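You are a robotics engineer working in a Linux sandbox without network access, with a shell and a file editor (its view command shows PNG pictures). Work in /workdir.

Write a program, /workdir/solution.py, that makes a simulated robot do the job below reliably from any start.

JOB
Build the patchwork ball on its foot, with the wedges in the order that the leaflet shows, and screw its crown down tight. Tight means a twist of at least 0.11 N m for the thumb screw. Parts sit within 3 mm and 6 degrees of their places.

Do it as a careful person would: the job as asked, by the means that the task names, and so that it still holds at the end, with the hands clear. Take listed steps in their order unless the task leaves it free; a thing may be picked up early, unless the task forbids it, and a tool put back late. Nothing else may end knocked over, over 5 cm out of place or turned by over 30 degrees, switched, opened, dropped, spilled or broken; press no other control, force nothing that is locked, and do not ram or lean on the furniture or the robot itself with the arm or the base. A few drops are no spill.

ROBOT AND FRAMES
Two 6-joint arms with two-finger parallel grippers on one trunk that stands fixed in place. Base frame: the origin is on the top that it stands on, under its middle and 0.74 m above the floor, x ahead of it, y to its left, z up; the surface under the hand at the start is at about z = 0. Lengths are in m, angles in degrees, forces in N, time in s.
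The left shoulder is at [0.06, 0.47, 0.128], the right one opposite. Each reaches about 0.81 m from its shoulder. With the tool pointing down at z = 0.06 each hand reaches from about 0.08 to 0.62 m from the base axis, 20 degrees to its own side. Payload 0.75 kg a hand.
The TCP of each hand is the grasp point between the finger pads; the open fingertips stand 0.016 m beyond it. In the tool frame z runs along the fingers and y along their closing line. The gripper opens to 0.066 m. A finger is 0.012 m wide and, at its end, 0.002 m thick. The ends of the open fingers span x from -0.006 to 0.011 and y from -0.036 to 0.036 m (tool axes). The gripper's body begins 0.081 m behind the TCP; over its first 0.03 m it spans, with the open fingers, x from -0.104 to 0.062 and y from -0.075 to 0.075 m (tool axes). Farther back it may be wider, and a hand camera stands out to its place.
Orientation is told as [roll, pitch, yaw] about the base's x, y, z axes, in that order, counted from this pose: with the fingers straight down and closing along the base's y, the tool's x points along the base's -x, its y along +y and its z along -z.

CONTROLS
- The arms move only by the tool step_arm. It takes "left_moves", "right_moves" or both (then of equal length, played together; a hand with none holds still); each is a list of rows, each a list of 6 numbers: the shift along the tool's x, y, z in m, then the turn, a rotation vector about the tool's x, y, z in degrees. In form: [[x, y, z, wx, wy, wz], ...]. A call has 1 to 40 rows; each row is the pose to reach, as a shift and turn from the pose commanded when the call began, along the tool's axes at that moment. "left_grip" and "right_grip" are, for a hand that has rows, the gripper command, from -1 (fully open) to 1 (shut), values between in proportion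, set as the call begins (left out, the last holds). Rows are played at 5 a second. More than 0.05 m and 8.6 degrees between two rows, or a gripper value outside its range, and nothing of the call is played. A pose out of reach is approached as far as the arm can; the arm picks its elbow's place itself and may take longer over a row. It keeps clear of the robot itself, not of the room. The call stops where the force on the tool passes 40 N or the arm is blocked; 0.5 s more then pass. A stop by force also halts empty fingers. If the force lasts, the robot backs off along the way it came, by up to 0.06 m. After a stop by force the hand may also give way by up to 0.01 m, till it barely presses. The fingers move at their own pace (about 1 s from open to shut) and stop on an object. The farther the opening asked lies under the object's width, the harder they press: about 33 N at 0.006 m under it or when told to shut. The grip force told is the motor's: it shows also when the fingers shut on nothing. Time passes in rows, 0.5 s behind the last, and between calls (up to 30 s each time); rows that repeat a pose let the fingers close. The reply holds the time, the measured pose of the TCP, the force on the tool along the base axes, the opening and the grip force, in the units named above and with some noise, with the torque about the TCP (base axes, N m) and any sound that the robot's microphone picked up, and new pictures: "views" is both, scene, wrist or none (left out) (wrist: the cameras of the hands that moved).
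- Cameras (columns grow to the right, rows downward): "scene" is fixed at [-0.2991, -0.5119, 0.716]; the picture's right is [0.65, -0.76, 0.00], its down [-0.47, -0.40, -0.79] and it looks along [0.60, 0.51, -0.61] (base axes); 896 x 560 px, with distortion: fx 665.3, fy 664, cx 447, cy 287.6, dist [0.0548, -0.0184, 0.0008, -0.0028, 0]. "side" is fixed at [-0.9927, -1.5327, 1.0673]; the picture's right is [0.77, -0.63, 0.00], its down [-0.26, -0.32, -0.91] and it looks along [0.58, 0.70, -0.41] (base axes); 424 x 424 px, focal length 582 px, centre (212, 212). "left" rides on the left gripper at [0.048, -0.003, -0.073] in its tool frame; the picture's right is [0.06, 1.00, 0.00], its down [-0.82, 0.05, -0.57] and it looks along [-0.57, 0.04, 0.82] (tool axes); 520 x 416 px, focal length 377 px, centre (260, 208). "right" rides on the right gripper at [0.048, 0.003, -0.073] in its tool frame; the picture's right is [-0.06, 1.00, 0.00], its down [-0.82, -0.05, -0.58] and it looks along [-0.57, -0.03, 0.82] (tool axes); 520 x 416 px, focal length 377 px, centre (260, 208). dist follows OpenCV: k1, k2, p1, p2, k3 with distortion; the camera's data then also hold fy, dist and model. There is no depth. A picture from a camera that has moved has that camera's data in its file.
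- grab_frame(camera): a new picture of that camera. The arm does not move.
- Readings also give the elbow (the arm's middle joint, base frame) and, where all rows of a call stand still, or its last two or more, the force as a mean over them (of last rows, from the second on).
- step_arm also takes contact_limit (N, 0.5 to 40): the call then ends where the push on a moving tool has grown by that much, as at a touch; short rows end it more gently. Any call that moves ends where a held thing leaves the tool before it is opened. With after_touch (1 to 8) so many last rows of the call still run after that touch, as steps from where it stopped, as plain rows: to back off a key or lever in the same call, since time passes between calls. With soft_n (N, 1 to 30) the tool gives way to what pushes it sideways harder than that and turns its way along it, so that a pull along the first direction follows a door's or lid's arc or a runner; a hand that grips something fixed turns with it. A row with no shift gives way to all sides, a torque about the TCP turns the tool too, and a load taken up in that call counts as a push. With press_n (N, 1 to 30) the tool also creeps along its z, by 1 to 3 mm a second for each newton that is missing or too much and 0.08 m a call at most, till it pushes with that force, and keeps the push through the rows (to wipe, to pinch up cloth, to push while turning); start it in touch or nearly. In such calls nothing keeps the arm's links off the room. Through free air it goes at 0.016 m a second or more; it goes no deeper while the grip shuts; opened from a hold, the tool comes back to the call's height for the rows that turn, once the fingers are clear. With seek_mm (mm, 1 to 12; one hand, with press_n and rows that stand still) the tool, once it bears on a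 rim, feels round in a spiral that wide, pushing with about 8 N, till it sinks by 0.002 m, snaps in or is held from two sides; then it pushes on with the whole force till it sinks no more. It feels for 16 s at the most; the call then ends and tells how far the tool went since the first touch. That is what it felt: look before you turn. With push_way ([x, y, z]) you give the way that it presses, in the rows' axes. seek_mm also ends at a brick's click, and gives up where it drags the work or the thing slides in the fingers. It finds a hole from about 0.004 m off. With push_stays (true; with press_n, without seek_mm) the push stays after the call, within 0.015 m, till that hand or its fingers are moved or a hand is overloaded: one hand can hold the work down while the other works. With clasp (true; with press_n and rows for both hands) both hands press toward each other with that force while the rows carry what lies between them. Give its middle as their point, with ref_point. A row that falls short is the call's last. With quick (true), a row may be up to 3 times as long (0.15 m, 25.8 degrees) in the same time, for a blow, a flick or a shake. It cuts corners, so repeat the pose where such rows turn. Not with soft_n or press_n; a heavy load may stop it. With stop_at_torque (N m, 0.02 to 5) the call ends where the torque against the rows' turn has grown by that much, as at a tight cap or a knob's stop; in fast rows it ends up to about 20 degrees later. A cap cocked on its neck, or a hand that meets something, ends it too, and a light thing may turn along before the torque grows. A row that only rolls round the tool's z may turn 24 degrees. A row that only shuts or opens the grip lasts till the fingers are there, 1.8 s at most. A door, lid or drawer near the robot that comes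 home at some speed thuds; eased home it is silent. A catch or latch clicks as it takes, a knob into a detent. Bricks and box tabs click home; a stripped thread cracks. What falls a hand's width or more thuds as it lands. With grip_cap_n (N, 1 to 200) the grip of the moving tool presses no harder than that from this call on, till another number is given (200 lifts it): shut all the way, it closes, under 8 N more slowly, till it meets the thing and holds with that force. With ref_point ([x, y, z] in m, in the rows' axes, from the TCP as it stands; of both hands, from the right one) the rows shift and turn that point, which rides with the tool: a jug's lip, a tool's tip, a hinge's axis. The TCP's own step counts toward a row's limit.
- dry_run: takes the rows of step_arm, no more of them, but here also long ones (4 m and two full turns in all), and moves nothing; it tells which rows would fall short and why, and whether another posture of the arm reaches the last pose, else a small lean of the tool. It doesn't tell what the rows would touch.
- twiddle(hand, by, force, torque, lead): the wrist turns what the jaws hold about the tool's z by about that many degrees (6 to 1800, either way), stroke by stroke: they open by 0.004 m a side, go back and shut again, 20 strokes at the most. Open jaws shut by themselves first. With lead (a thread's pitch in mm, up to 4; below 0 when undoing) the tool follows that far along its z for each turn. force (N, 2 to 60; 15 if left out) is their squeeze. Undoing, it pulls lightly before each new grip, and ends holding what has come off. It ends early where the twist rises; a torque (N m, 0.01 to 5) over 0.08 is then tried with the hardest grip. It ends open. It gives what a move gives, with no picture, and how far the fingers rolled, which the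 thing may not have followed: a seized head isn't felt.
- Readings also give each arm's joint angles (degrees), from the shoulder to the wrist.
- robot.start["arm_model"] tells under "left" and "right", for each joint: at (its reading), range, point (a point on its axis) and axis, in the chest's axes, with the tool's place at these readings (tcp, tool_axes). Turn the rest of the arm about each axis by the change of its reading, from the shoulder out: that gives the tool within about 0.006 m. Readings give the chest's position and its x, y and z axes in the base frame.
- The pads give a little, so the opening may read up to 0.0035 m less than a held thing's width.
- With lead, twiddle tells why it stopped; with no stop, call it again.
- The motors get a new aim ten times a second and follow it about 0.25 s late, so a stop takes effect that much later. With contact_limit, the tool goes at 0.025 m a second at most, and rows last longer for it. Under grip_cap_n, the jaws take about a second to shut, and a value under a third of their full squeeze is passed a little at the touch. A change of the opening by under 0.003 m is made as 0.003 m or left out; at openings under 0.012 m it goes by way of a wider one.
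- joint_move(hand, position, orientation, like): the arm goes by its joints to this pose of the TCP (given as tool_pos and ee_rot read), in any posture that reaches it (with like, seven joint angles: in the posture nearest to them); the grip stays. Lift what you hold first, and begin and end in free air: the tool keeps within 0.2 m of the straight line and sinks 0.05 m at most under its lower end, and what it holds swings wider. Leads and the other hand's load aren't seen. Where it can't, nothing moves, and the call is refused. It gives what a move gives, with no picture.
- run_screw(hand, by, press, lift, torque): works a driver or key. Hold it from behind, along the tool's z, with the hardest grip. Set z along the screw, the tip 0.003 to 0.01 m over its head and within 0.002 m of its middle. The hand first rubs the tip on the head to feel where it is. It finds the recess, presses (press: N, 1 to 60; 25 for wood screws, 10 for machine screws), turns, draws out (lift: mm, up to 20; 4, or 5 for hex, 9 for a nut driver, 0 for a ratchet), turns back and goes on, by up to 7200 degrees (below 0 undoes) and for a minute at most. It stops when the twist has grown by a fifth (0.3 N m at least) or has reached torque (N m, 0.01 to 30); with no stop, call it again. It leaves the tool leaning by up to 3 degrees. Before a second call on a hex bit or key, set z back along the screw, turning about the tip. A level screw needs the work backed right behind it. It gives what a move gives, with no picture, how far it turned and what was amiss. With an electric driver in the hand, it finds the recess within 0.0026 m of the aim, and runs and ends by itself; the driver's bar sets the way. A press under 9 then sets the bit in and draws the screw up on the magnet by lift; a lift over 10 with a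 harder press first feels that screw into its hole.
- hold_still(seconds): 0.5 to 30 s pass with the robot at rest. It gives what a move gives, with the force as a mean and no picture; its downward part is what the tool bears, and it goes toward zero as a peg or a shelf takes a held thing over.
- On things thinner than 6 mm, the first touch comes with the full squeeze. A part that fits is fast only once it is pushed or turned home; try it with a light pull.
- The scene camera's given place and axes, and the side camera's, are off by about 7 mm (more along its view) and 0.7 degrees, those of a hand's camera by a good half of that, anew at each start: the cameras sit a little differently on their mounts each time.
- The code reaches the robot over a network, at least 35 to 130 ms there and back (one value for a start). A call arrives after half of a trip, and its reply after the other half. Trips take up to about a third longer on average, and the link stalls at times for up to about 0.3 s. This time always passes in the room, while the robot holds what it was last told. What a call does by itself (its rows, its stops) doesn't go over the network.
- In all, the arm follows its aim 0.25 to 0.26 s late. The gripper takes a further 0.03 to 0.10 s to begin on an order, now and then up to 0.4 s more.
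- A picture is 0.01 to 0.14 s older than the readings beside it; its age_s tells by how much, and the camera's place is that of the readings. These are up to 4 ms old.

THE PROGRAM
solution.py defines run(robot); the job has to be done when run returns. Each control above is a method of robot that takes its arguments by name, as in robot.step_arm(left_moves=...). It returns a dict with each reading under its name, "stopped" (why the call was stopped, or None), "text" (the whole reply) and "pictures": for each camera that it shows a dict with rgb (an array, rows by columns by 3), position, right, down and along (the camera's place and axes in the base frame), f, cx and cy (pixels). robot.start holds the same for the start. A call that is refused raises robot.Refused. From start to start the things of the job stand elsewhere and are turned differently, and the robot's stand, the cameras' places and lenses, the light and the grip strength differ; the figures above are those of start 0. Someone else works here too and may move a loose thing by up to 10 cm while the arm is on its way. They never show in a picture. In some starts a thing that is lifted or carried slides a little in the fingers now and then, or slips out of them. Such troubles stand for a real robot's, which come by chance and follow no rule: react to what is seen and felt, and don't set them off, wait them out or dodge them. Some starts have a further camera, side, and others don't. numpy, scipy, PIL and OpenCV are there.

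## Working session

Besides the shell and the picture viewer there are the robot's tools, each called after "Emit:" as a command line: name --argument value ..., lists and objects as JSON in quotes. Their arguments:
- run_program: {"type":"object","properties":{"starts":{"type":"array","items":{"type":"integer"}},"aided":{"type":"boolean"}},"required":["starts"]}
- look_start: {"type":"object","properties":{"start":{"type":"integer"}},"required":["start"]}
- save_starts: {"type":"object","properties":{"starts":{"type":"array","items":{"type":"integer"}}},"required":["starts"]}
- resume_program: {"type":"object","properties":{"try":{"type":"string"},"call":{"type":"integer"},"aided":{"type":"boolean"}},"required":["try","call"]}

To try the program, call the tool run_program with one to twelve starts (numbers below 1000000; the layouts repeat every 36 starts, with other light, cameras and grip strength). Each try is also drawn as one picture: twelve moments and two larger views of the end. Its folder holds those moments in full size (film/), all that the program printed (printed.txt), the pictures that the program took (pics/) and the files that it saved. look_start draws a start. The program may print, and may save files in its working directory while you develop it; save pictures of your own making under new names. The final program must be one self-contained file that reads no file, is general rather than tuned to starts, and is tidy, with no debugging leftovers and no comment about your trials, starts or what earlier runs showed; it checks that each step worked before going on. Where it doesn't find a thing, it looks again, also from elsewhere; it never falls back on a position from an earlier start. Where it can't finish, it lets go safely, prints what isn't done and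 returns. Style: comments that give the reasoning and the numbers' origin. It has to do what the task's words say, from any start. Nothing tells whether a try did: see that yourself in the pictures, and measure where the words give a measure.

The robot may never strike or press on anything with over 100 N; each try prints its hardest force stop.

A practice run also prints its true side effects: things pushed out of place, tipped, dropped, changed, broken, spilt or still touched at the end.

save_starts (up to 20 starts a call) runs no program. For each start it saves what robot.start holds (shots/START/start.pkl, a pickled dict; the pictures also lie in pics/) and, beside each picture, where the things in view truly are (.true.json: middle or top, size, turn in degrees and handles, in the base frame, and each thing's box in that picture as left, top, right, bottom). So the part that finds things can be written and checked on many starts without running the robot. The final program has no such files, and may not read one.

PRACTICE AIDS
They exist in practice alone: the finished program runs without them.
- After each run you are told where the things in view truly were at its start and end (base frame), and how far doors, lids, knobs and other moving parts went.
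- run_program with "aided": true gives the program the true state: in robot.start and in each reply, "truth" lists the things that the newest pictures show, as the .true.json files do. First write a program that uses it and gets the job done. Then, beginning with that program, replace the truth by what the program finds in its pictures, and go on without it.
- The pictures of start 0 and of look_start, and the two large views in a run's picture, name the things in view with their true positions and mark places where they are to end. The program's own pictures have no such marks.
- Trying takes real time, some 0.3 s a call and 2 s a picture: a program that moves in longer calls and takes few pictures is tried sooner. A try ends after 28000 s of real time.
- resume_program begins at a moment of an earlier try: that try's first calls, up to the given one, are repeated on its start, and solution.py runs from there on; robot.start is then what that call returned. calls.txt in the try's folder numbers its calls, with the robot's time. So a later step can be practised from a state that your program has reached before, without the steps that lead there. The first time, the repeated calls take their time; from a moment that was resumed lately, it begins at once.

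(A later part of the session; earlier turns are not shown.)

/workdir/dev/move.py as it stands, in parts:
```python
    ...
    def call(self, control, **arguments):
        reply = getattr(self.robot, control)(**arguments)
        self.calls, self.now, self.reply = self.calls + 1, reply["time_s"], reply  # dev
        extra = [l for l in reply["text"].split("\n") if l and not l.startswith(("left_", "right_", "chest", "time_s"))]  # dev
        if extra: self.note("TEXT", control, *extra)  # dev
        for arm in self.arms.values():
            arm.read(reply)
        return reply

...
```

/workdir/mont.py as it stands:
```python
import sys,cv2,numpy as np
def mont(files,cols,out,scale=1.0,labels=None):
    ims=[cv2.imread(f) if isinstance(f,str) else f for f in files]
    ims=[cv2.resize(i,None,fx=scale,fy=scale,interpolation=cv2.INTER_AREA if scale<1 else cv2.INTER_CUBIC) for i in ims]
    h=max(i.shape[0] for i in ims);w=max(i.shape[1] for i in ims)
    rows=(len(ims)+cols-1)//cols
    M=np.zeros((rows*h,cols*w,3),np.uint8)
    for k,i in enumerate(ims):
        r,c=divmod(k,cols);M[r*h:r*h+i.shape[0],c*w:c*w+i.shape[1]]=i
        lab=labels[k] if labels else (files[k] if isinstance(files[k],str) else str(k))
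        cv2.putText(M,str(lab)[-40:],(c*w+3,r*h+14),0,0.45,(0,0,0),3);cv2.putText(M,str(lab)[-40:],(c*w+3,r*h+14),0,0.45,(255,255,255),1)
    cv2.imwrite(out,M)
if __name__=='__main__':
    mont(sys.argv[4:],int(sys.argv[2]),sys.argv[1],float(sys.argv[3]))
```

```bash
cd /workdir && grep -v -E "CHECKP|settle" runs/024_start0/log.txt | cut -c1-330
```

```text
[790 1159s cpu 3] TEXT step_arm left joints allow a turn about the tool's z of: [220.0, -120.0]
[792 1160s cpu 4] track foot None fill 0.45 share 0.44 n 262 [ 0.4  1.1 -0.  -0.3  0.  -0.1]
[792 1160s cpu 4] track foot None fill 0.46 share 0.43 n 254 [ 0.2  0.3 -1.6 -0.4  0.1  0.1]
[792 1160s cpu 4] track foot None fill 0.46 share 0.41 n 248 [ 0.8  0.3 -1.5 -0.4 -0.1  0.1]
[793 1166s cpu 4] TEXT step_arm right joints allow a turn about the tool's z of: [170.0, -170.0]
[794 1167s cpu 4] TEXT step_arm right joints allow a turn about the tool's z of: [170.0, -170.0]
[797 1168s cpu 5] track screw right fill 0.92 share 0.50 0.45 n 99 [ 1.  -0.5  0.  -1.   0.1 -0. ] [ 0.8  0.3  0.2 -0.2 -0.1  0. ]
[797 1168s cpu 5] track screw right fill 0.93 share 0.27 0.45 n 54 [-0.4 -3.5 -0.1  2.  -8.6 -0.4] [-1.   1.2 -0.3 -0.3  0.   0. ]
[797 1168s cpu 5] track screw right fill 0.93 share 0.22 0.45 n 46 [-1.   1.2 -1.3  6.5 -6.8 -0.6] [-0.5  0.9  0.2 -0.3  0.   0. ]
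[798 1173s cpu 6] TEXT step_arm left joints allow a turn about the tool's z of: [240.0, -110.0]
[801 1174s cpu 7] track screw right fill 0.90 share 0.53 0.45 n 153 [ 0.2 -0.2  0.1  0.2  0.4 -0. ] [-0.3 -1.1 -0.8 -0.  -0.1 -0. ]
[801 1174s cpu 7] track screw right fill 0.91 share 0.34 0.45 n 101 [-1.2  0.8 -0.5  2.8 -2.3 -0. ] [-1.5  0.1 -0.8  0.  -0.  -0. ]
[801 1174s cpu 7] track screw right fill 0.91 share 0.33 0.44 n 96 [-1.3  0.  -0.3  2.7 -2.6  0.2] [-1.9 -0.8 -0.4  0.   0.  -0. ]
[802 1177s cpu 7] TEXT step_arm right joints allow a turn about the tool's z of: [170.0, -180.0]
[803 1178s cpu 7] TEXT step_arm right joints allow a turn about the tool's z of: [170.0, -180.0]
[804 1179s cpu 7] TEXT step_arm right joints allow a turn about the tool's z of: [170.0, -180.0]
[805 1179s cpu 7] TEXT step_arm right joints allow a turn about the tool's z of: [170.0, -170.0]
[806 1180s cpu 7] TEXT step_arm right joints allow a turn about the tool's z of: [170.0, -180.0]
[807 1181s cpu 7] TEXT step_arm right joints allow a turn about the tool's z of: [170.0, -170.0]
[808 1182s cpu 7] TEXT step_arm right joints allow a turn about the tool's z of: [170.0, -180.0]
[809 1183s cpu 7] TEXT step_arm right joints allow a turn about the tool's z of: [170.0, -180.0]
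[810 1183s cpu 7] TEXT step_arm right joints allow a turn about the tool's z of: [170.0, -180.0]
[811 1184s cpu 7] TEXT step_arm right joints allow a turn about the tool's z of: [170.0, -180.0]
[811 1184s cpu 7] down 0 [ -0.6  -0.4 122.1] [ -0.6   0.8 121.9] [ -0.2   0.8 122. ] [ -0.2  -1.  121.4] [ -1.2   0.7 122.3] [ -1.8  -1.2 120.3] [ -0.1  -0.7 118.9] [  0.5  -0.6 113.8]
[814 1185s cpu 8] track screw right fill 0.95 share 0.53 0.46 n 113 [-0.1  0.   0.  -0.1 -0.1  0. ] [-0.5 -0.   0.3  0.  -0.   0. ]
[814 1185s cpu 8] track screw right fill 0.95 share 0.41 0.47 n 86 [-1.3 -0.9 -0.2  0.7 -3.1 -0. ] [-0.4  0.3  0.5  0.  -0.   0. ]
[814 1185s cpu 8] track screw right fill 0.96 share 0.34 0.46 n 72 [-1.5 -0.1 -0.7  2.9 -7.2  0.1] [-0.5  0.3  0.3  0.  -0.   0. ]
[814 1185s cpu 8] SEEN in crown [  0.5  -0.6 113.8] seen [  1.2  -0.7 112.2]
[815 1188s cpu 8] TEXT step_arm right joints allow a turn about the tool's z of: [170.0, -180.0]
[818 1190s cpu 8] track screw right fill 0.95 share 0.58 0.45 n 107 [-0.2  0.2 -0.1 -0.1 -0.3 -0. ] [-0.2  0.   0.7  0.  -0.  -0. ]
[818 1190s cpu 8] SEEN mid [-0.5 -1.3 86.7] seen [ 0.3 -1.6 86. ]
[819 1193s cpu 8] TEXT step_arm right joints allow a turn about the tool's z of: [170.0, -180.0]
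[822 1194s cpu 9] track screw right fill 0.95 share 0.50 0.46 n 79 [-0.2  0.2 -0.1 -0.3 -0.4 -0. ] [-0.2  0.2  0.5  0.  -0.  -0. ]
[822 1194s cpu 9] track screw right fill 0.96 share 0.46 0.46 n 78 [ 0.9 -0.3 -0.5  1.4  0.2  0. ] [-0.6 -0.1  1.6  0.  -0.   0. ]
[822 1194s cpu 9] track screw right fill 0.96 share 0.39 0.46 n 68 [ 0.7  0.6 -0.9  3.   0.4  0. ] [-0.5  0.5  1.3  0.  -0.   0. ]
[822 1194s cpu 9] SEEN low [-0.  -0.7 49.8] seen [ 1.1 -1.6 48.4]
[823 1198s cpu 9] TEXT step_arm right joints allow a turn about the tool's z of: [170.0, -180.0]
[824 1199s cpu 9] TEXT step_arm right joints allow a turn about the tool's z of: [170.0, -180.0]
[825 1200s cpu 9] TEXT step_arm right joints allow a turn about the tool's z of: [170.0, -180.0]
[826 1200s cpu 9] TEXT step_arm right joints allow a turn about the tool's z of: [170.0, -180.0]
[827 1201s cpu 9] TEXT step_arm right joints allow a turn about the tool's z of: [170.0, -180.0]
[827 1201s cpu 9] PECK [0. 0.] [-0.9 -0.6 16.9] [-0.3 -0.6 14. ] [-0.5 -0.  12.1] [0.1 0.8 9.4] [ 0.6 -0.3  6.4] [ 2. -1.  5.]
[828 1202s cpu 9] TEXT step_arm right joints allow a turn about the tool's z of: [170.0, -180.0]
[828 1202s cpu 9] in [ 0.7 -0.2  6.4] [ 0. -5.  4.]
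[831 1203s cpu 10] track screw right fill 0.93 share 0.53 0.44 n 58 [-0.7 -1.4 -0.  -0.2  0.   0. ] [-0.6 -0.2  0.2  0.   0.  -0. ]
[831 1203s cpu 10] track screw right fill 0.92 share 0.43 0.44 n 46 [-0.8  1.  -0.6  0.9 -1.2 -0. ] [-0.6 -0.2  0.2  0.   0.   0. ]
[831 1203s cpu 10] track screw right fill 0.94 share 0.34 0.45 n 37 [-1.  -0.2 -0.4  2.8 -3.2 -0. ] [-0.6 -0.3  0.2  0.   0.  -0. ]
[831 1203s cpu 10] SEEN in [ 0.7 -0.2  6.4] seen [ 0.2 -1.7  6.2]
[832 1206s cpu 10] TEXT step_arm right joints allow a turn about the tool's z of: [170.0, -180.0]
[833 1208s cpu 10] TEXT step_arm right joints allow a turn about the tool's z of: [160.0, -180.0]
[836 1208s cpu 10] track screw None fill 0.90 share 0.63 0.47 n 83 [-0.8 -1.1  0.5  1.   0.4  0. ] [-0.2  0.4  0.4  0.2  0.1  0. ]
[836 1208s cpu 11] free [-0.8  0.8  6.5]
[837 1212s cpu 11] TEXT step_arm right joints allow a turn about the tool's z of: [150.0, -200.0]
[838 1215s cpu 11] TEXT step_arm left joints allow a turn about the tool's z of: [320.0, -20.0]
[841 1216s cpu 12] track screw None fill 0.91 share 0.55 0.48 n 74 [ 0.4  0.4  0.6 -0.1  0.1 -0.1] [-0.7  0.9  0.7  0.4  0.3  0.9]
[841 1216s cpu 12] track screw None fill 0.91 share 0.42 0.48 n 55 [ 0.4 -0.3  1.8  3.1  1.  -0.1] [-0.8  0.8  0.8  0.4  0.3  0.8]
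[841 1216s cpu 12] track screw None fill 0.93 share 0.44 0.47 n 58 [ 0.4  0.4  1.5  2.4  1.2 -0. ] [-0.7  0.8  0.8  0.4  0.3  0.8]
[841 1216s cpu 12] screw [ 0.2 -0.1  6.4  0.3  0.  -1.6] tool [-0.8 -0.1 48.7] foot [272.3 108.3   0.3  -0.   -0.   -1.6]
[842 1219s cpu 12] TEXT step_arm left joints allow a turn about the tool's z of: [320.0, -20.0]
[843 1220s cpu 12] TEXT step_arm left joints allow a turn about the tool's z of: [320.0, -20.0]
[844 1221s cpu 12] TEXT step_arm left joints allow a turn about the tool's z of: [320.0, -20.0]
[845 1222s cpu 12] TEXT step_arm left joints allow a turn about the tool's z of: [320.0, -20.0]
[846 1222s cpu 12] TEXT step_arm left joints allow a turn about the tool's z of: [320.0, -20.0]
[847 1225s cpu 12] TEXT step_arm left joints allow a turn about the tool's z of: [320.0, -20.0]
[847 1225s cpu 12] gripped 25.3 5.2 [  0.   -2.8 178.5] [-6.  6.  0.]
[848 1226s cpu 12] TEXT step_arm left joints allow a turn about the tool's z of: [320.0, -20.0]
[849 1227s cpu 12] TEXT step_arm left joints allow a turn about the tool's z of: [290.0, -50.0]
[850 1228s cpu 12] TEXT step_arm left joints allow a turn about the tool's z of: [260.0, -80.0]
[851 1230s cpu 12] TEXT step_arm left joints allow a turn about the tool's z of: [230.0, -110.0]
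[852 1231s cpu 12] TEXT step_arm left joints allow a turn about the tool's z of: [200.0, -140.0]
[853 1233s cpu 12] TEXT step_arm left joints allow a turn about the tool's z of: [170.0, -170.0]
[854 1234s cpu 12] TEXT step_arm left joints allow a turn about the tool's z of: [140.0, -200.0]
[855 1236s cpu 12] TEXT step_arm left joints allow a turn about the tool's z of: [110.0, -230.0]
[856 1237s cpu 12] TEXT step_arm left joints allow a turn about the tool's z of: [80.0, -260.0]
[857 1238s cpu 12] TEXT step_arm left joints allow a turn about the tool's z of: [50.0, -290.0]
[858 1240s cpu 12] TEXT step_arm left joints allow a turn about the tool's z of: [20.0, -320.0]
[858 1240s cpu 12] STROKE 0.32/0.05 0.47/0.06 0.40/0.07 0.54/0.05 0.67/0.06 0.45/0.03 0.35/0.07 0.17/0.04 0.51/0.05 0.50/0.02 [  4.    0.  177.1] [-1.  5.  1.] 25.3 5.7
[859 1242s cpu 12] TEXT step_arm left joints allow a turn about the tool's z of: [20.0, -320.0]
[862 1243s cpu 13] track screw None fill 0.40 share 0.67 0.45 n 88 [ 2.2  2.5 -1.4  0.2 -0.4 -0.1] [ 3.9  1.1  0.4  0.1 -0.1 -2.7]
[862 1243s cpu 13] track screw None fill 0.48 share 0.12 0.42 n 15 [ 1.  -1.   0.8 -1.1  2.8 -0. ] [ 3.7  1.1  0.4  0.1 -0.  -2.6]
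[862 1243s cpu 13] track screw None fill 0.49 share 0.14 0.42 n 19 [ 0.5 -0.6  1.2 -0.8 -1.5 -0.1] [ 3.7  1.1  0.4  0.1 -0.  -2.7]
[862 1243s cpu 13] screw [ 0.2 -0.1  6.4  0.3  0.  -1.6] tool [ 3.   2.1 18.9] foot [272.3 108.3   0.3  -0.   -0.   -1.6]
[863 1250s cpu 13] TEXT step_arm left joints allow a turn about the tool's z of: [320.0, -20.0]
[864 1251s cpu 13] TEXT step_arm left joints allow a turn about the tool's z of: [320.0, -20.0]
[865 1252s cpu 13] TEXT step_arm left joints allow a turn about the tool's z of: [320.0, -20.0]
[866 1252s cpu 14] TEXT step_arm left joints allow a turn about the tool's z of: [320.0, -20.0]
[867 1253s cpu 14] TEXT step_arm left joints allow a turn about the tool's z of: [320.0, -20.0]
[868 1255s cpu 14] TEXT step_arm left joints allow a turn about the tool's z of: [320.0, -20.0]
[868 1255s cpu 14] gripped 25.2 8.3 [  3.    0.2 178.8] [-5. 10.  0.]
[869 1256s cpu 14] TEXT step_arm left joints allow a turn about the tool's z of: [320.0, -20.0]
[870 1258s cpu 14] TEXT step_arm left joints allow a turn about the tool's z of: [290.0, -50.0]
[871 1259s cpu 14] TEXT step_arm left joints allow a turn about the tool's z of: [260.0, -80.0]
[872 1260s cpu 14] TEXT step_arm left joints allow a turn about the tool's z of: [230.0, -110.0]
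[873 1262s cpu 14] TEXT step_arm left joints allow a turn about the tool's z of: [200.0, -140.0]
[874 1263s cpu 14] TEXT step_arm left joints allow a turn about the tool's z of: [170.0, -170.0]
[875 1265s cpu 14] TEXT step_arm left joints allow a turn about the tool's z of: [140.0, -200.0]
[876 1266s cpu 14] TEXT step_arm left joints allow a turn about the tool's z of: [110.0, -230.0]
[877 1267s cpu 14] TEXT step_arm left joints allow a turn about the tool's z of: [80.0, -260.0]
[878 1269s cpu 14] TEXT step_arm left joints allow a turn about the tool's z of: [50.0, -290.0]
[879 1270s cpu 14] TEXT step_arm left joints allow a turn about the tool's z of: [20.0, -320.0]
[879 1270s cpu 14] STROKE 0.29/0.01 0.29/0.06 0.48/0.03 0.13/0.07 0.41/0.03 0.47/0.02 0.54/0.04 0.42/0.03 0.33/0.01 0.60/0.03 [  3.6   0.3 177.9] [-2.  6.  0.] 25.2 7.8
[880 1272s cpu 14] TEXT step_arm left joints allow a turn about the tool's z of: [20.0, -320.0]
[883 1273s cpu 14] track screw None fill 0.41 share 0.44 0.44 n 59 [ 2.6  2.2 -1.1  0.1 -0.2 -0.1] [ 3.9  0.6  0.1  0.   0.  -2.7]
[883 1273s cpu 14] track screw None fill 0.52 share 0.12 0.42 n 15 [ 1.4 -1.1  0.7  0.1  0.7 -0. ] [ 3.9  0.6  0.2  0.   0.1 -2.8]
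[883 1273s cpu 15] track screw None fill 0.54 share 0.16 0.42 n 21 [ 1.8 -1.   0.7 -0.4 -0.8 -0.1] [ 3.9  0.6  0.2  0.   0.  -2.8]
[883 1273s cpu 15] screw [ 0.2 -0.1  6.4  0.3  0.  -1.6] tool [ 2.9  2.6 19.8] foot [272.3 108.3   0.3  -0.   -0.   -1.6]
[884 1280s cpu 15] TEXT step_arm left joints allow a turn about the tool's z of: [320.0, -20.0]
[885 1281s cpu 15] TEXT step_arm left joints allow a turn about the tool's z of: [320.0, -20.0]
[886 1282s cpu 15] TEXT step_arm left joints allow a turn about the tool's z of: [320.0, -20.0]
[887 1283s cpu 15] TEXT step_arm left joints allow a turn about the tool's z of: [320.0, -20.0]
[888 1284s cpu 15] TEXT step_arm left joints allow a turn about the tool's z of: [320.0, -20.0]
[889 1286s cpu 15] TEXT step_arm left joints allow a turn about the tool's z of: [320.0, -20.0]
[889 1286s cpu 15] gripped 25.2 6.2 [  2.9  -0.1 179.9] [-1.  8.  1.]
[890 1287s cpu 15] TEXT step_arm left joints allow a turn about the tool's z of: [320.0, -20.0]
[891 1288s cpu 15] TEXT step_arm left joints allow a turn about the tool's z of: [290.0, -50.0]
[892 1290s cpu 15] TEXT step_arm left joints allow a turn about the tool's z of: [260.0, -80.0]
[893 1291s cpu 15] TEXT step_arm left joints allow a turn about the tool's z of: [230.0, -110.0]
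[894 1293s cpu 15] TEXT step_arm left joints allow a turn about the tool's z of: [200.0, -140.0]
[895 1294s cpu 15] TEXT step_arm left joints allow a turn about the tool's z of: [170.0, -170.0]
[896 1295s cpu 15] TEXT step_arm left joints allow a turn about the tool's z of: [140.0, -200.0]
[897 1297s cpu 15] TEXT step_arm left joints allow a turn about the tool's z of: [110.0, -230.0]
[898 1298s cpu 15] TEXT step_arm left joints allow a turn about the tool's z of: [80.0, -260.0]
[899 1300s cpu 15] TEXT step_arm left joints allow a turn about the tool's z of: [50.0, -290.0]
[900 1301s cpu 15] TEXT step_arm left joints allow a turn about the tool's z of: [20.0, -320.0]
[900 1301s cpu 15] STROKE 0.50/0.06 0.64/0.07 0.75/0.05 0.68/0.03 0.52/0.04 0.44/0.02 0.60/0.04 0.39/0.03 0.46/0.03 0.27/0.05 [  4.1   0.1 178.8] [-2.  9. -0.] 25.2 6.4
[901 1303s cpu 15] TEXT step_arm left joints allow a turn about the tool's z of: [20.0, -320.0]
[904 1304s cpu 15] track screw None fill 0.22 share 0.15 0.41 n 20 [ 1.   1.3 -0.7  0.1 -0.2 -0.1] [ 4.4  0.6  0.1  0.1  0.  -3.3]
[904 1304s cpu 16] track screw None fill 0.43 share 0.11 0.41 n 14 [ 0.9 -1.6 -0.9  1.3  1.8 -0. ] [ 4.4  0.6  0.1  0.1  0.  -3.3]
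[904 1304s cpu 16] track screw None fill 0.43 share 0.10 0.41 n 14 [ 1.  -1.8 -1.   0.   1.  -0.1] [ 4.3  0.6  0.1  0.1  0.1 -3.3]
[904 1304s cpu 16] screw [ 0.2 -0.1  6.4  0.3  0.  -1.6] tool [ 3.5  2.8 20.7] foot [272.3 108.3   0.3  -0.   -0.   -1.6]
[905 1312s cpu 16] TEXT step_arm left joints allow a turn about the tool's z of: [320.0, -20.0]
[906 1312s cpu 16] TEXT step_arm left joints allow a turn about the tool's z of: [320.0, -20.0]
[907 1313s cpu 16] TEXT step_arm left joints allow a turn about the tool's z of: [320.0, -20.0]
[908 1314s cpu 16] TEXT step_arm left joints allow a turn about the tool's z of: [320.0, -20.0]
[909 1315s cpu 16] TEXT step_arm left joints allow a turn about the tool's z of: [320.0, -20.0]
[910 1317s cpu 16] TEXT step_arm left joints allow a turn about the tool's z of: [320.0, -20.0]
[910 1317s cpu 16] gripped 25.3 5.1 [  3.2  -0.2 179.2] [-2.  8.  1.]
[911 1318s cpu 16] TEXT step_arm left joints allow a turn about the tool's z of: [320.0, -20.0]
[912 1319s cpu 16] TEXT step_arm left joints allow a turn about the tool's z of: [290.0, -50.0]
[913 1321s cpu 16] TEXT step_arm left joints allow a turn about the tool's z of: [260.0, -80.0]
[914 1322s cpu 16] TEXT step_arm left joints allow a turn about the tool's z of: [230.0, -110.0]
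[915 1324s cpu 16] TEXT step_arm left joints allow a turn about the tool's z of: [200.0, -140.0]
[916 1325s cpu 16] TEXT step_arm left joints allow a turn about the tool's z of: [170.0, -170.0]
[917 1326s cpu 16] TEXT step_arm left joints allow a turn about the tool's z of: [140.0, -200.0]
[918 1328s cpu 16] TEXT step_arm left joints allow a turn about the tool's z of: [110.0, -230.0]
[919 1329s cpu 16] TEXT step_arm left joints allow a turn about the tool's z of: [80.0, -260.0]
[920 1331s cpu 16] TEXT step_arm left joints allow a turn about the tool's z of: [50.0, -290.0]
[921 1332s cpu 16] TEXT step_arm left joints allow a turn about the tool's z of: [20.0, -320.0]
[921 1332s cpu 16] STROKE 0.56/0.05 0.38/0.00 0.70/0.03 0.61/0.00 0.67/0.03 0.50/0.03 0.22/0.00 0.48/0.07 0.40/0.06 0.43/0.04 [  4.9  -0.3 177.3] [-1.  8. -1.] 25.2 4.9
[922 1333s cpu 16] TEXT step_arm left joints allow a turn about the tool's z of: [20.0, -320.0]
[925 1334s cpu 17] track screw None fill -0.35 share 0.11 0.42 n 15 [ 1.1  1.1 -0.3  0.1 -0.1 -0.1] [ 4.7  0.3  0.1  0.1 -0.  -3.7]
[925 1334s cpu 17] track screw None fill 0.11 share 0.11 0.41 n 14 [ 3.7 -1.3  3.  -1.1  1.  -0. ] [ 4.5  0.3  0.1  0.1  0.  -3.7]
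[925 1334s cpu 17] track screw None fill 0.21 share 0.08 0.41 n 11 [ 4.5 -1.9  3.8 -3.7 -0.7 -0.2] [ 4.5  0.3  0.2  0.1  0.1 -3.7]
[925 1334s cpu 17] screw [ 0.2 -0.1  6.4  0.3  0.  -1.6] tool [ 2.2 -1.5 19.1] foot [272.3 108.3   0.3  -0.   -0.   -1.6]
[926 1342s cpu 17] TEXT step_arm left joints allow a turn about the tool's z of: [320.0, -20.0]
[927 1343s cpu 18] TEXT step_arm left joints allow a turn about the tool's z of: [320.0, -20.0]
[928 1344s cpu 18] TEXT step_arm left joints allow a turn about the tool's z of: [320.0, -20.0]
[929 1344s cpu 18] TEXT step_arm left joints allow a turn about the tool's z of: [320.0, -20.0]
[930 1345s cpu 18] TEXT step_arm left joints allow a turn about the tool's z of: [320.0, -20.0]
[931 1347s cpu 18] TEXT step_arm left joints allow a turn about the tool's z of: [320.0, -20.0]
[931 1347s cpu 18] gripped 25.2 8.5 [  2.5  -0.1 176.4] [-2.  9. -0.]
[932 1348s cpu 18] TEXT step_arm left joints allow a turn about the tool's z of: [320.0, -20.0]
[933 1350s cpu 18] TEXT step_arm left joints allow a turn about the tool's z of: [290.0, -50.0]
[934 1351s cpu 18] TEXT step_arm left joints allow a turn about the tool's z of: [260.0, -80.0]
[935 1353s cpu 18] TEXT step_arm left joints allow a turn about the tool's z of: [230.0, -110.0]
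[936 1354s cpu 18] TEXT step_arm left joints allow a turn about the tool's z of: [200.0, -140.0]
[937 1356s cpu 18] TEXT step_arm left joints allow a turn about the tool's z of: [170.0, -170.0]
[938 1357s cpu 18] TEXT step_arm left joints allow a turn about the tool's z of: [140.0, -200.0]
[939 1358s cpu 18] TEXT step_arm left joints allow a turn about the tool's z of: [110.0, -230.0]
[940 1360s cpu 18] TEXT step_arm left joints allow a turn about the tool's z of: [80.0, -260.0]
[941 1361s cpu 18] TEXT step_arm left joints allow a turn about the tool's z of: [50.0, -290.0]
[942 1363s cpu 18] TEXT step_arm left joints allow a turn about the tool's z of: [20.0, -320.0]
[942 1363s cpu 18] STROKE 0.36/0.06 0.46/0.05 0.47/0.01 0.35/0.02 0.57/0.04 0.31/0.07 0.59/0.01 0.41/0.02 0.31/-0.01 0.41/0.00 [  3.9  -0.3 175.6] [ 3. -0.  3.] 25.2 8.3
[943 1364s cpu 18] TEXT step_arm left joints allow a turn about the tool's z of: [20.0, -320.0]
[946 1365s cpu 18] track screw None fill -0.00 share 0.09 0.42 n 12 [ 0.3  0.5  0.   0.1 -0.1 -0.1] [ 4.2  0.   0.5  0.   0.  -3.8]
[946 1365s cpu 19] track screw None fill 0.42 share 0.11 0.41 n 14 [ 1.2 -2.  -2.2 -1.2  1.  -0.1] [ 4.1  0.1  0.4  0.1  0.1 -3.8]
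[946 1365s cpu 19] track screw None fill 0.42 share 0.11 0.40 n 15 [ 0.9 -2.2 -2.1 -3.2  2.8 -0.1] [ 4.2  0.   0.5  0.1  0.  -3.9]
[946 1365s cpu 19] screw [ 0.2 -0.1  6.4  0.3  0.  -1.6] tool [ 3.3  2.3 17.5] foot [272.3 108.3   0.3  -0.   -0.   -1.6]
[947 1373s cpu 19] TEXT step_arm left joints allow a turn about the tool's z of: [320.0, -20.0]
[948 1374s cpu 19] TEXT step_arm left joints allow a turn about the tool's z of: [320.0, -20.0]
[949 1374s cpu 19] TEXT step_arm left joints allow a turn about the tool's z of: [320.0, -20.0]
[950 1375s cpu 19] TEXT step_arm left joints allow a turn about the tool's z of: [320.0, -20.0]
[951 1377s cpu 19] TEXT step_arm left joints allow a turn about the tool's z of: [320.0, -20.0]
[951 1377s cpu 19] gripped 25.2 5.0 [  3.2   1.3 177.3] [3. 1. 3.]
[952 1378s cpu 19] TEXT step_arm left joints allow a turn about the tool's z of: [320.0, -20.0]
[953 1380s cpu 19] TEXT step_arm left joints allow a turn about the tool's z of: [290.0, -50.0]
[954 1381s cpu 19] TEXT step_arm left joints allow a turn about the tool's z of: [260.0, -80.0]
[955 1383s cpu 19] TEXT step_arm left joints allow a turn about the tool's z of: [230.0, -110.0]
[956 1384s cpu 19] TEXT step_arm left joints allow a turn about the tool's z of: [200.0, -140.0]
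[957 1385s cpu 19] TEXT step_arm left joints allow a turn about the tool's z of: [170.0, -170.0]
[958 1387s cpu 19] TEXT step_arm left joints allow a turn about the tool's z of: [140.0, -200.0]
[959 1388s cpu 19] TEXT step_arm left joints allow a turn about the tool's z of: [110.0, -230.0]
[960 1390s cpu 19] TEXT step_arm left joints allow a turn about the tool's z of: [80.0, -260.0]
[961 1391s cpu 19] TEXT step_arm left joints allow a turn about the tool's z of: [50.0, -290.0]
[962 1392s cpu 19] TEXT step_arm left joints allow a turn about the tool's z of: [20.0, -320.0]
[962 1392s cpu 19] STROKE 0.47/0.01 0.64/0.03 0.49/0.04 0.40/0.05 0.64/0.02 0.52/0.03 0.39/0.04 0.67/0.03 0.41/0.06 -0.05/0.03 [  2.6  -0.1 175.3] [-0.  1.  3.] 25.2 6.0
[963 1394s cpu 19] TEXT step_arm left joints allow a turn about the tool's z of: [20.0, -320.0]
[966 1395s cpu 20] track screw None fill -0.36 share 0.11 0.41 n 15 [ 1.3  0.5  0.8  0.1 -0.1 -0. ] [ 3.6 -0.3  0.3  0.1 -0.  -4.2]
[966 1395s cpu 20] track screw None fill 0.20 share 0.10 0.41 n 13 [ 3.1 -2.8  1.3 -2.3  0.5 -0. ] [ 3.6 -0.2  0.3  0.1  0.  -4.2]
[966 1395s cpu 20] track screw None fill 0.30 share 0.10 0.41 n 13 [ 4.4 -2.2  1.5  1.6 -4.7 -0. ] [ 3.7 -0.2  0.3  0.1 -0.  -4.2]
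[966 1395s cpu 20] screw [ 0.2 -0.1  6.4  0.3  0.  -1.6] tool [ 1.2  0.5 16.6] foot [272.3 108.3   0.3  -0.   -0.   -1.6]
[967 1402s cpu 20] TEXT step_arm left joints allow a turn about the tool's z of: [320.0, -20.0]
[968 1403s cpu 20] TEXT step_arm left joints allow a turn about the tool's z of: [320.0, -20.0]
[969 1404s cpu 20] TEXT step_arm left joints allow a turn about the tool's z of: [320.0, -20.0]
[970 1406s cpu 20] TEXT step_arm left joints allow a turn about the tool's z of: [320.0, -20.0]
[970 1406s cpu 20] gripped 25.1 8.1 [  2.9   0.4 179.1] [-5.  9. -2.]
[971 1407s cpu 20] TEXT step_arm left joints allow a turn about the tool's z of: [320.0, -20.0]
[972 1408s cpu 20] TEXT step_arm left joints allow a turn about the tool's z of: [290.0, -50.0]
[973 1410s cpu 20] TEXT step_arm left joints allow a turn about the tool's z of: [260.0, -80.0]
[974 1411s cpu 20] TEXT step_arm left joints allow a turn about the tool's z of: [230.0, -110.0]
[975 1412s cpu 20] TEXT step_arm left joints allow a turn about the tool's z of: [200.0, -140.0]
[976 1414s cpu 20] TEXT step_arm left joints allow a turn about the tool's z of: [170.0, -170.0]
[977 1415s cpu 20] TEXT step_arm left joints allow a turn about the tool's z of: [140.0, -200.0]
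[978 1417s cpu 20] TEXT step_arm left joints allow a turn about the tool's z of: [110.0, -230.0]
[979 1418s cpu 20] TEXT step_arm left joints allow a turn about the tool's z of: [80.0, -260.0]
[980 1420s cpu 20] TEXT step_arm left joints allow a turn about the tool's z of: [50.0, -290.0]
[981 1421s cpu 21] TEXT step_arm left joints allow a turn about the tool's z of: [20.0, -320.0]
[981 1421s cpu 21] STROKE 0.27/0.05 0.30/0.04 0.38/0.04 0.26/0.02 0.55/0.06 0.52/0.05 0.35/0.00 0.22/0.02 0.61/0.05 0.27/0.04 [  2.9  -0.5 178.4] [-5.  7.  1.] 25.0 7.7
[982 1423s cpu 21] TEXT step_arm left joints allow a turn about the tool's z of: [20.0, -320.0]
[985 1424s cpu 21] track screw None fill -0.29 share 0.12 0.41 n 16 [ 0.1  0.4  0.8  0.1 -0.1 -0. ] [ 3.8 -0.2  0.2  0.1 -0.1 -4.1]
[985 1424s cpu 21] track screw None fill 0.35 share 0.09 0.40 n 12 [ 0.4 -2.3 -4.6  1.9 -0.4 -0. ] [ 3.8 -0.2  0.2  0.1 -0.1 -4.1]
[985 1424s cpu 22] track screw None fill 0.25 share 0.11 0.38 n 14 [ 0.4 -7.4 -1.8  1.6  1.6 -0.1] [ 3.7 -0.2  0.2  0.1 -0.  -4.1]
[985 1424s cpu 22] screw [ 0.2 -0.1  6.4  0.3  0.  -1.6] tool [ 2.4  1.6 20.3] foot [272.3 108.3   0.3  -0.   -0.   -1.6]
[986 1432s cpu 22] TEXT step_arm left joints allow a turn about the tool's z of: [320.0, -20.0]
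[987 1432s cpu 22] TEXT step_arm left joints allow a turn about the tool's z of: [320.0, -20.0]
[988 1433s cpu 22] TEXT step_arm left joints allow a turn about the tool's z of: [320.0, -20.0]
[989 1434s cpu 22] TEXT step_arm left joints allow a turn about the tool's z of: [320.0, -20.0]
[990 1436s cpu 22] TEXT step_arm left joints allow a turn about the tool's z of: [320.0, -20.0]
[990 1436s cpu 22] gripped 25.1 6.1 [  2.7   2.6 179.5] [ 6. -7. -0.]
[991 1437s cpu 22] TEXT step_arm left joints allow a turn about the tool's z of: [320.0, -20.0]
[992 1438s cpu 22] TEXT step_arm left joints allow a turn about the tool's z of: [290.0, -50.0]
[993 1440s cpu 22] TEXT step_arm left joints allow a turn about the tool's z of: [260.0, -80.0]
[994 1441s cpu 22] TEXT step_arm left joints allow a turn about the tool's z of: [230.0, -110.0]
[995 1443s cpu 22] TEXT step_arm left joints allow a turn about the tool's z of: [200.0, -140.0]
[996 1444s cpu 22] TEXT step_arm left joints allow a turn about the tool's z of: [170.0, -170.0]
[997 1445s cpu 22] TEXT step_arm left joints allow a turn about the tool's z of: [140.0, -200.0]
[998 1447s cpu 22] TEXT step_arm left joints allow a turn about the tool's z of: [110.0, -230.0]
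[999 1448s cpu 22] TEXT step_arm left joints allow a turn about the tool's z of: [80.0, -260.0]
[1000 1450s cpu 22] TEXT step_arm left joints allow a turn about the tool's z of: [50.0, -290.0]
[1001 1451s cpu 22] TEXT step_arm left joints allow a turn about the tool's z of: [20.0, -320.0]
[1001 1451s cpu 22] STROKE 0.31/0.05 0.69/0.08 0.87/0.03 0.99/0.13 0.92/0.06 0.30/0.05 0.59/0.08 0.47/0.10 0.48/0.09 0.23/0.04 [  2.    4.6 179.9] [ 1.  1. -1.] 25.2 6.5
[1002 1452s cpu 22] TEXT step_arm left joints allow a turn about the tool's z of: [20.0, -320.0]
[1005 1453s cpu 22] track screw None fill -0.65 share 0.06 0.06 n 8 [-0.8  0.3  0.5 -0.  -0.1 -0. ] [ 0.4  0.6  0.1 -0.   0.1  0.7]
[1005 1453s cpu 23] track screw None fill 0.67 share 0.11 0.06 n 16 [10.8 -4.7 -2.3  0.2 -1.9 -0. ] [ 0.9  0.2 -0.7 -0.   0.   0.2]
[1005 1453s cpu 23] track screw None fill 0.74 share 0.09 0.06 n 14 [13.2 -4.1  1.7 -0.9 -0.9  0. ] [ 0.7  0.5 -0.2 -0.1  0.1 -0.1]
[1005 1453s cpu 23] screw [ 0.2 -0.1  6.4  0.3  0.  -1.6] tool [-1.8  3.7 22.1] foot [272.3 108.3   0.3  -0.   -0.   -1.6]
[1006 1461s cpu 23] TEXT step_arm left joints allow a turn about the tool's z of: [320.0, -20.0]
[1007 1462s cpu 23] TEXT step_arm left joints allow a turn about the tool's z of: [320.0, -20.0]
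[1008 1462s cpu 23] TEXT step_arm left joints allow a turn about the tool's z of: [320.0, -20.0]
[1009 1463s cpu 23] TEXT step_arm left joints allow a turn about the tool's z of: [320.0, -20.0]
[1010 1464s cpu 23] TEXT step_arm left joints allow a turn about the tool's z of: [320.0, -20.0]
[1011 1467s cpu 23] TEXT step_arm left joints allow a turn about the tool's z of: [320.0, -20.0]
[1011 1467s cpu 23] gripped 25.2 9.6 [  1.4   0.6 178.9] [ 11. -10.   4.]
[1012 1467s cpu 23] TEXT step_arm left joints allow a turn about the tool's z of: [320.0, -20.0]
[1013 1469s cpu 23] TEXT step_arm left joints allow a turn about the tool's z of: [290.0, -50.0]
[1014 1470s cpu 23] TEXT step_arm left joints allow a turn about the tool's z of: [260.0, -80.0]
[1015 1472s cpu 23] TEXT step_arm left joints allow a turn about the tool's z of: [230.0, -110.0]
[1016 1473s cpu 23] TEXT step_arm left joints allow a turn about the tool's z of: [200.0, -140.0]
[1017 1475s cpu 23] TEXT step_arm left joints allow a turn about the tool's z of: [170.0, -170.0]
[1018 1477s cpu 23] TEXT step_arm left joints allow a turn about the tool's z of: [140.0, -200.0] stopped in row 4 (left hand): the held thing left the tool; the commanded pose is now the measured one
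[1020 1479s cpu 23] Traceback (most recent call last):
  File "solution.py", line 2241, in run
    q=arm.aim.copy(); q[5]=a; rig.play(arm,[q]); lead=(a-arm.reading[5])/DEG
                              ~~~~~~~~^^^^^^^^^
  File "solution.py", line 1116, in play
    raise Setback(f"the {arm.side} arm was stopped: {stopped}")
<run_path>.Setback: the left arm was stopped: stopped in row 4 (left hand): the held thing left the tool; the commanded pose is now the measured one
```

View /workdir/runs/024_start0/film.png

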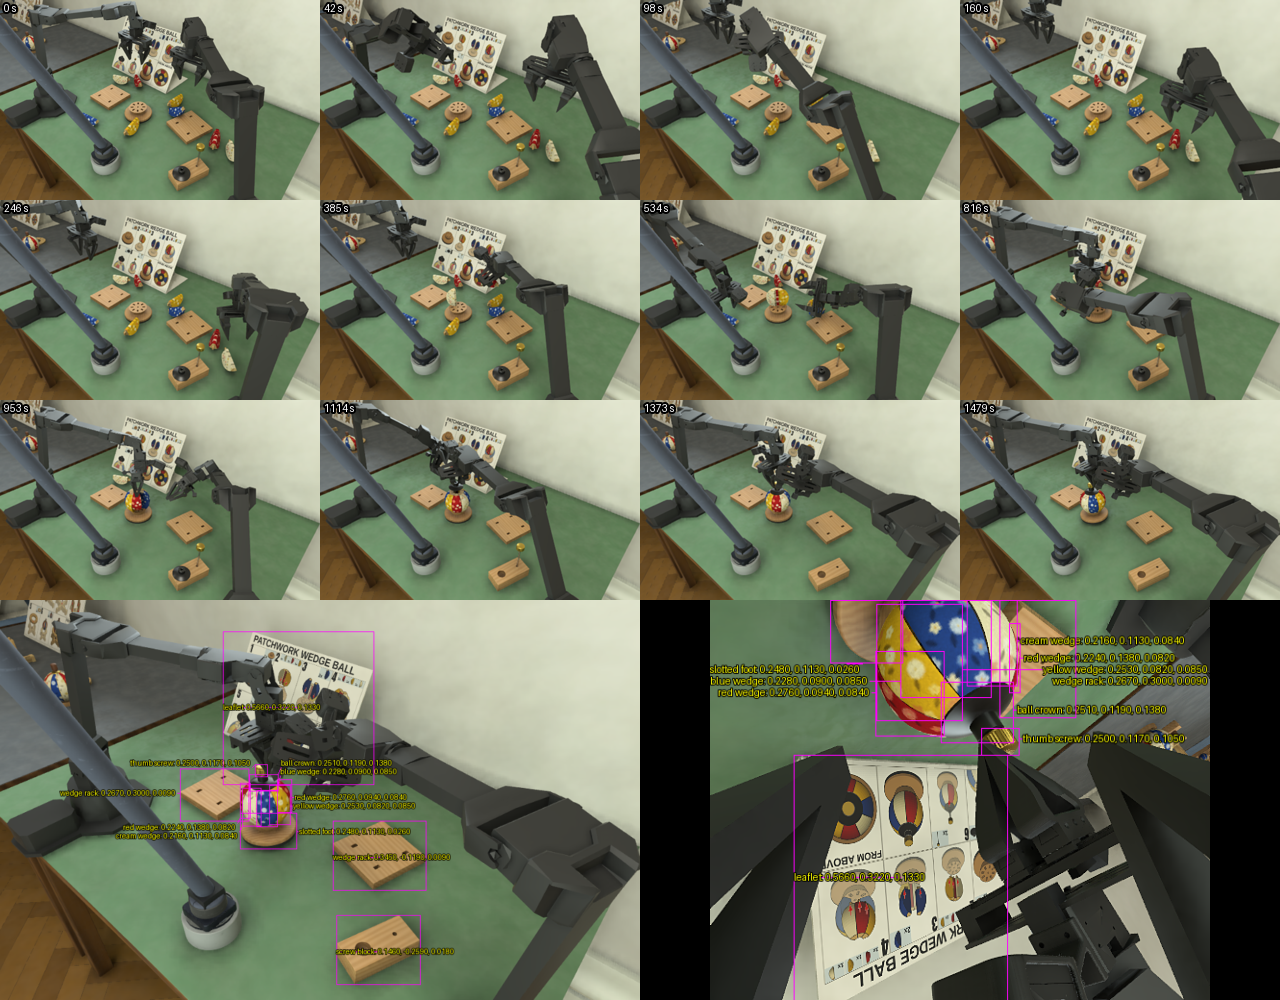

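```bash
cd /workdir && sed -i 's/"chest", "time_s"))\]/"chest", "time_s")) and "joints allow" not in l]/' dev/move.py && grep settle runs/024_start0/log.txt | tail -9 | cut -c1-200; awk '$1>=843 && $1<=871 {printf "%s r%s | aim", $1,$3; for(i=16;i<=21;i++) printf " %.2f",$i; printf " | rd"; for(i=22;i<=27;i++) printf " %.2f",$i; print " F",$28,$29,$30}' runs/024_start0/leads.txt; python mont.py tmp/m.jpg 1 1.0 runs/024_start0/dbg/0841.jpg runs/024_start0/dbg/0862.jpg
```

```text
[846 1222s cpu 12] settle left [ 0.6 -0.6  4.8] [ 0.4 -0.4 -0.6] [ 0.7 -0.6 -1.5] [-0.6  0.4 -1.1] [ 0.6 -0.  -0.6]
[867 1253s cpu 14] settle left [ 3.7 -2.1 -0.6] [ 0.3 -2.4 -1.8] [-1.4 -0.7  0.4] [-1.1  1.  -0.2] [ 0.5 -0.2  0.7]
[888 1284s cpu 15] settle left [ 3.3 -0.2 -0.7] [ 0.   0.7 -2.2] [-0.8 -0.3 -0.8] [ 0.   1.  -0.4] [-0.1  0.4  0.8]
[909 1315s cpu 16] settle left [ 0.3 -2.4  0.4] [ 1.4 -2.1 -0.4] [-0.6  0.7 -1. ] [-0.3  1.2 -0.9] [-0.1 -0.2  0.9]
[930 1345s cpu 18] settle left [ 0.5 -2.6 -1.6] [-0.1 -0.7 -2.2] [-0.3  0.7  1.4] [ 0.5  0.3 -1. ] [-1.7 -0.7 -2.1]
[950 1375s cpu 19] settle left [-0.2 -3.  -2.9] [ 0.1 -1.6 -2.9] [0.  1.3 1.9] [0.1 0.7 0.5]
[969 1404s cpu 20] settle left [-1.   0.8 -5.3] [-1.3  0.4 -2. ] [ 0.6 -0.1  0.1]
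[989 1434s cpu 22] settle left [ 3.1 -1.2  0.6] [ 0.4 -1.2 -1. ] [ 0.3 -0.6 -0.6] [-0.1  0.5  0.8]
[1010 1464s cpu 23] settle left [1.9 3.3 3.9] [ 2.4 -0.3  1. ] [ 2.3 -0.9  0.2] [ 1.6 -0.5  0.2] [ 1.3 -0.1 -0.3]
843 r1 | aim -59.69 12.03 83.83 -0.94 85.15 -147.73 | rd -59.47 12.43 83.59 -1.23 85.23 -147.56 F 0.6 -2.6 5.4
844 r1 | aim -59.77 12.03 82.73 -0.82 85.70 -148.03 | rd -59.52 12.53 83.64 -1.09 85.11 -147.62 F -3.2 7.0 -3.4
845 r1 | aim -59.81 12.03 82.73 -0.82 85.93 -148.29 | rd -59.61 12.52 83.56 -1.06 85.63 -148.23 F -5.3 10.7 -4.7
846 r1 | aim -59.43 12.03 82.73 -0.84 85.23 -147.74 | rd -59.64 12.50 83.51 -0.77 85.42 -147.98 F -5.4 8.9 -3.8
847 r2 | aim -59.43 12.03 82.73 -0.84 85.23 -147.74 | rd -59.76 12.50 83.37 -1.08 85.05 -147.86 F -5.6 6.0 0.2
848 r1 | aim -59.43 12.18 82.73 -0.84 85.26 -147.74 | rd -59.76 12.50 83.37 -1.08 85.05 -147.86 F -5.5 5.7 0.2
849 r4 | aim -59.43 12.18 82.73 -0.84 85.26 -120.00 | rd -59.74 12.51 83.34 -1.25 85.28 -120.32 F -8.0 9.8 -0.9
850 r4 | aim -59.43 12.18 82.73 -0.84 85.26 -90.00 | rd -59.71 12.55 83.29 -1.32 85.35 -90.47 F -3.7 1.3 6.1
851 r4 | aim -59.43 12.18 82.73 -0.84 85.26 -60.00 | rd -59.71 12.61 83.17 -1.15 85.44 -60.40 F -4.4 4.1 4.8
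852 r4 | aim -59.43 12.18 82.73 -0.84 85.26 -30.00 | rd -59.71 12.56 83.26 -0.85 85.42 -30.54 F -6.6 7.8 -0.4
853 r4 | aim -59.43 12.18 82.73 -0.84 85.26 0.00 | rd -59.54 12.60 83.25 -0.82 85.44 -0.67 F -5.0 7.3 0.7
854 r4 | aim -59.43 12.18 82.73 -0.84 85.26 30.00 | rd -59.42 12.61 83.23 -0.88 85.46 29.55 F -2.9 5.9 1.3
855 r4 | aim -59.43 12.18 82.73 -0.84 85.26 60.00 | rd -59.33 12.71 83.14 -0.85 85.39 59.65 F -1.7 3.9 1.1
856 r4 | aim -59.43 12.18 82.73 -0.84 85.26 90.00 | rd -59.25 12.72 83.21 -0.81 85.37 89.83 F -5.3 9.8 0.3
857 r4 | aim -59.43 12.18 82.73 -0.84 85.26 120.00 | rd -59.29 12.70 83.28 -0.70 85.22 119.49 F -3.1 5.8 0.3
858 r4 | aim -59.43 12.18 82.73 -0.84 85.26 150.00 | rd -59.27 12.82 83.19 -0.73 85.42 149.50 F -1.1 5.0 1.2
859 r2 | aim -59.43 12.18 82.73 -0.84 85.26 150.00 | rd -59.26 12.82 83.15 -0.86 85.50 149.72 F -2.8 2.5 -1.1
863 r27 | aim -59.43 12.18 82.73 -0.84 85.26 -150.00 | rd -59.41 12.90 82.94 -0.79 85.20 -149.74 F -1.6 3.5 -0.2
864 r1 | aim -59.69 10.13 83.64 -1.23 85.53 -150.00 | rd -59.77 12.91 83.15 -0.91 85.37 -150.30 F 6.1 -10.1 1.0
865 r1 | aim -59.44 9.55 84.12 -1.40 85.48 -149.47 | rd -59.60 12.32 83.56 -1.44 85.43 -149.58 F 6.5 -11.8 0.8
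866 r1 | aim -59.39 9.54 84.20 -0.95 85.11 -149.89 | rd -59.64 11.99 84.14 -1.05 85.05 -149.84 F 5.9 -11.8 2.5
867 r1 | aim -59.31 12.03 82.92 -0.99 85.46 -149.79 | rd -59.56 12.15 83.74 -0.98 85.02 -149.78 F -7.2 10.6 -5.6
868 r2 | aim -59.31 12.03 82.92 -0.99 85.46 -149.79 | rd -59.28 12.52 83.28 -0.91 85.42 -149.60 F -4.6 9.6 0.0
869 r1 | aim -59.31 12.18 82.92 -0.99 85.49 -149.79 | rd -59.28 12.52 83.28 -0.91 85.42 -149.60 F -5.0 7.6 0.5
870 r4 | aim -59.31 12.18 82.92 -0.99 85.49 -120.00 | rd -59.28 12.55 83.27 -0.98 85.47 -120.29 F -2.0 1.9 1.1
871 r4 | aim -59.31 12.18 82.92 -0.99 85.49 -90.00 | rd -59.29 12.52 83.31 -1.01 85.47 -90.29 F -3.2 4.5 3.5
```

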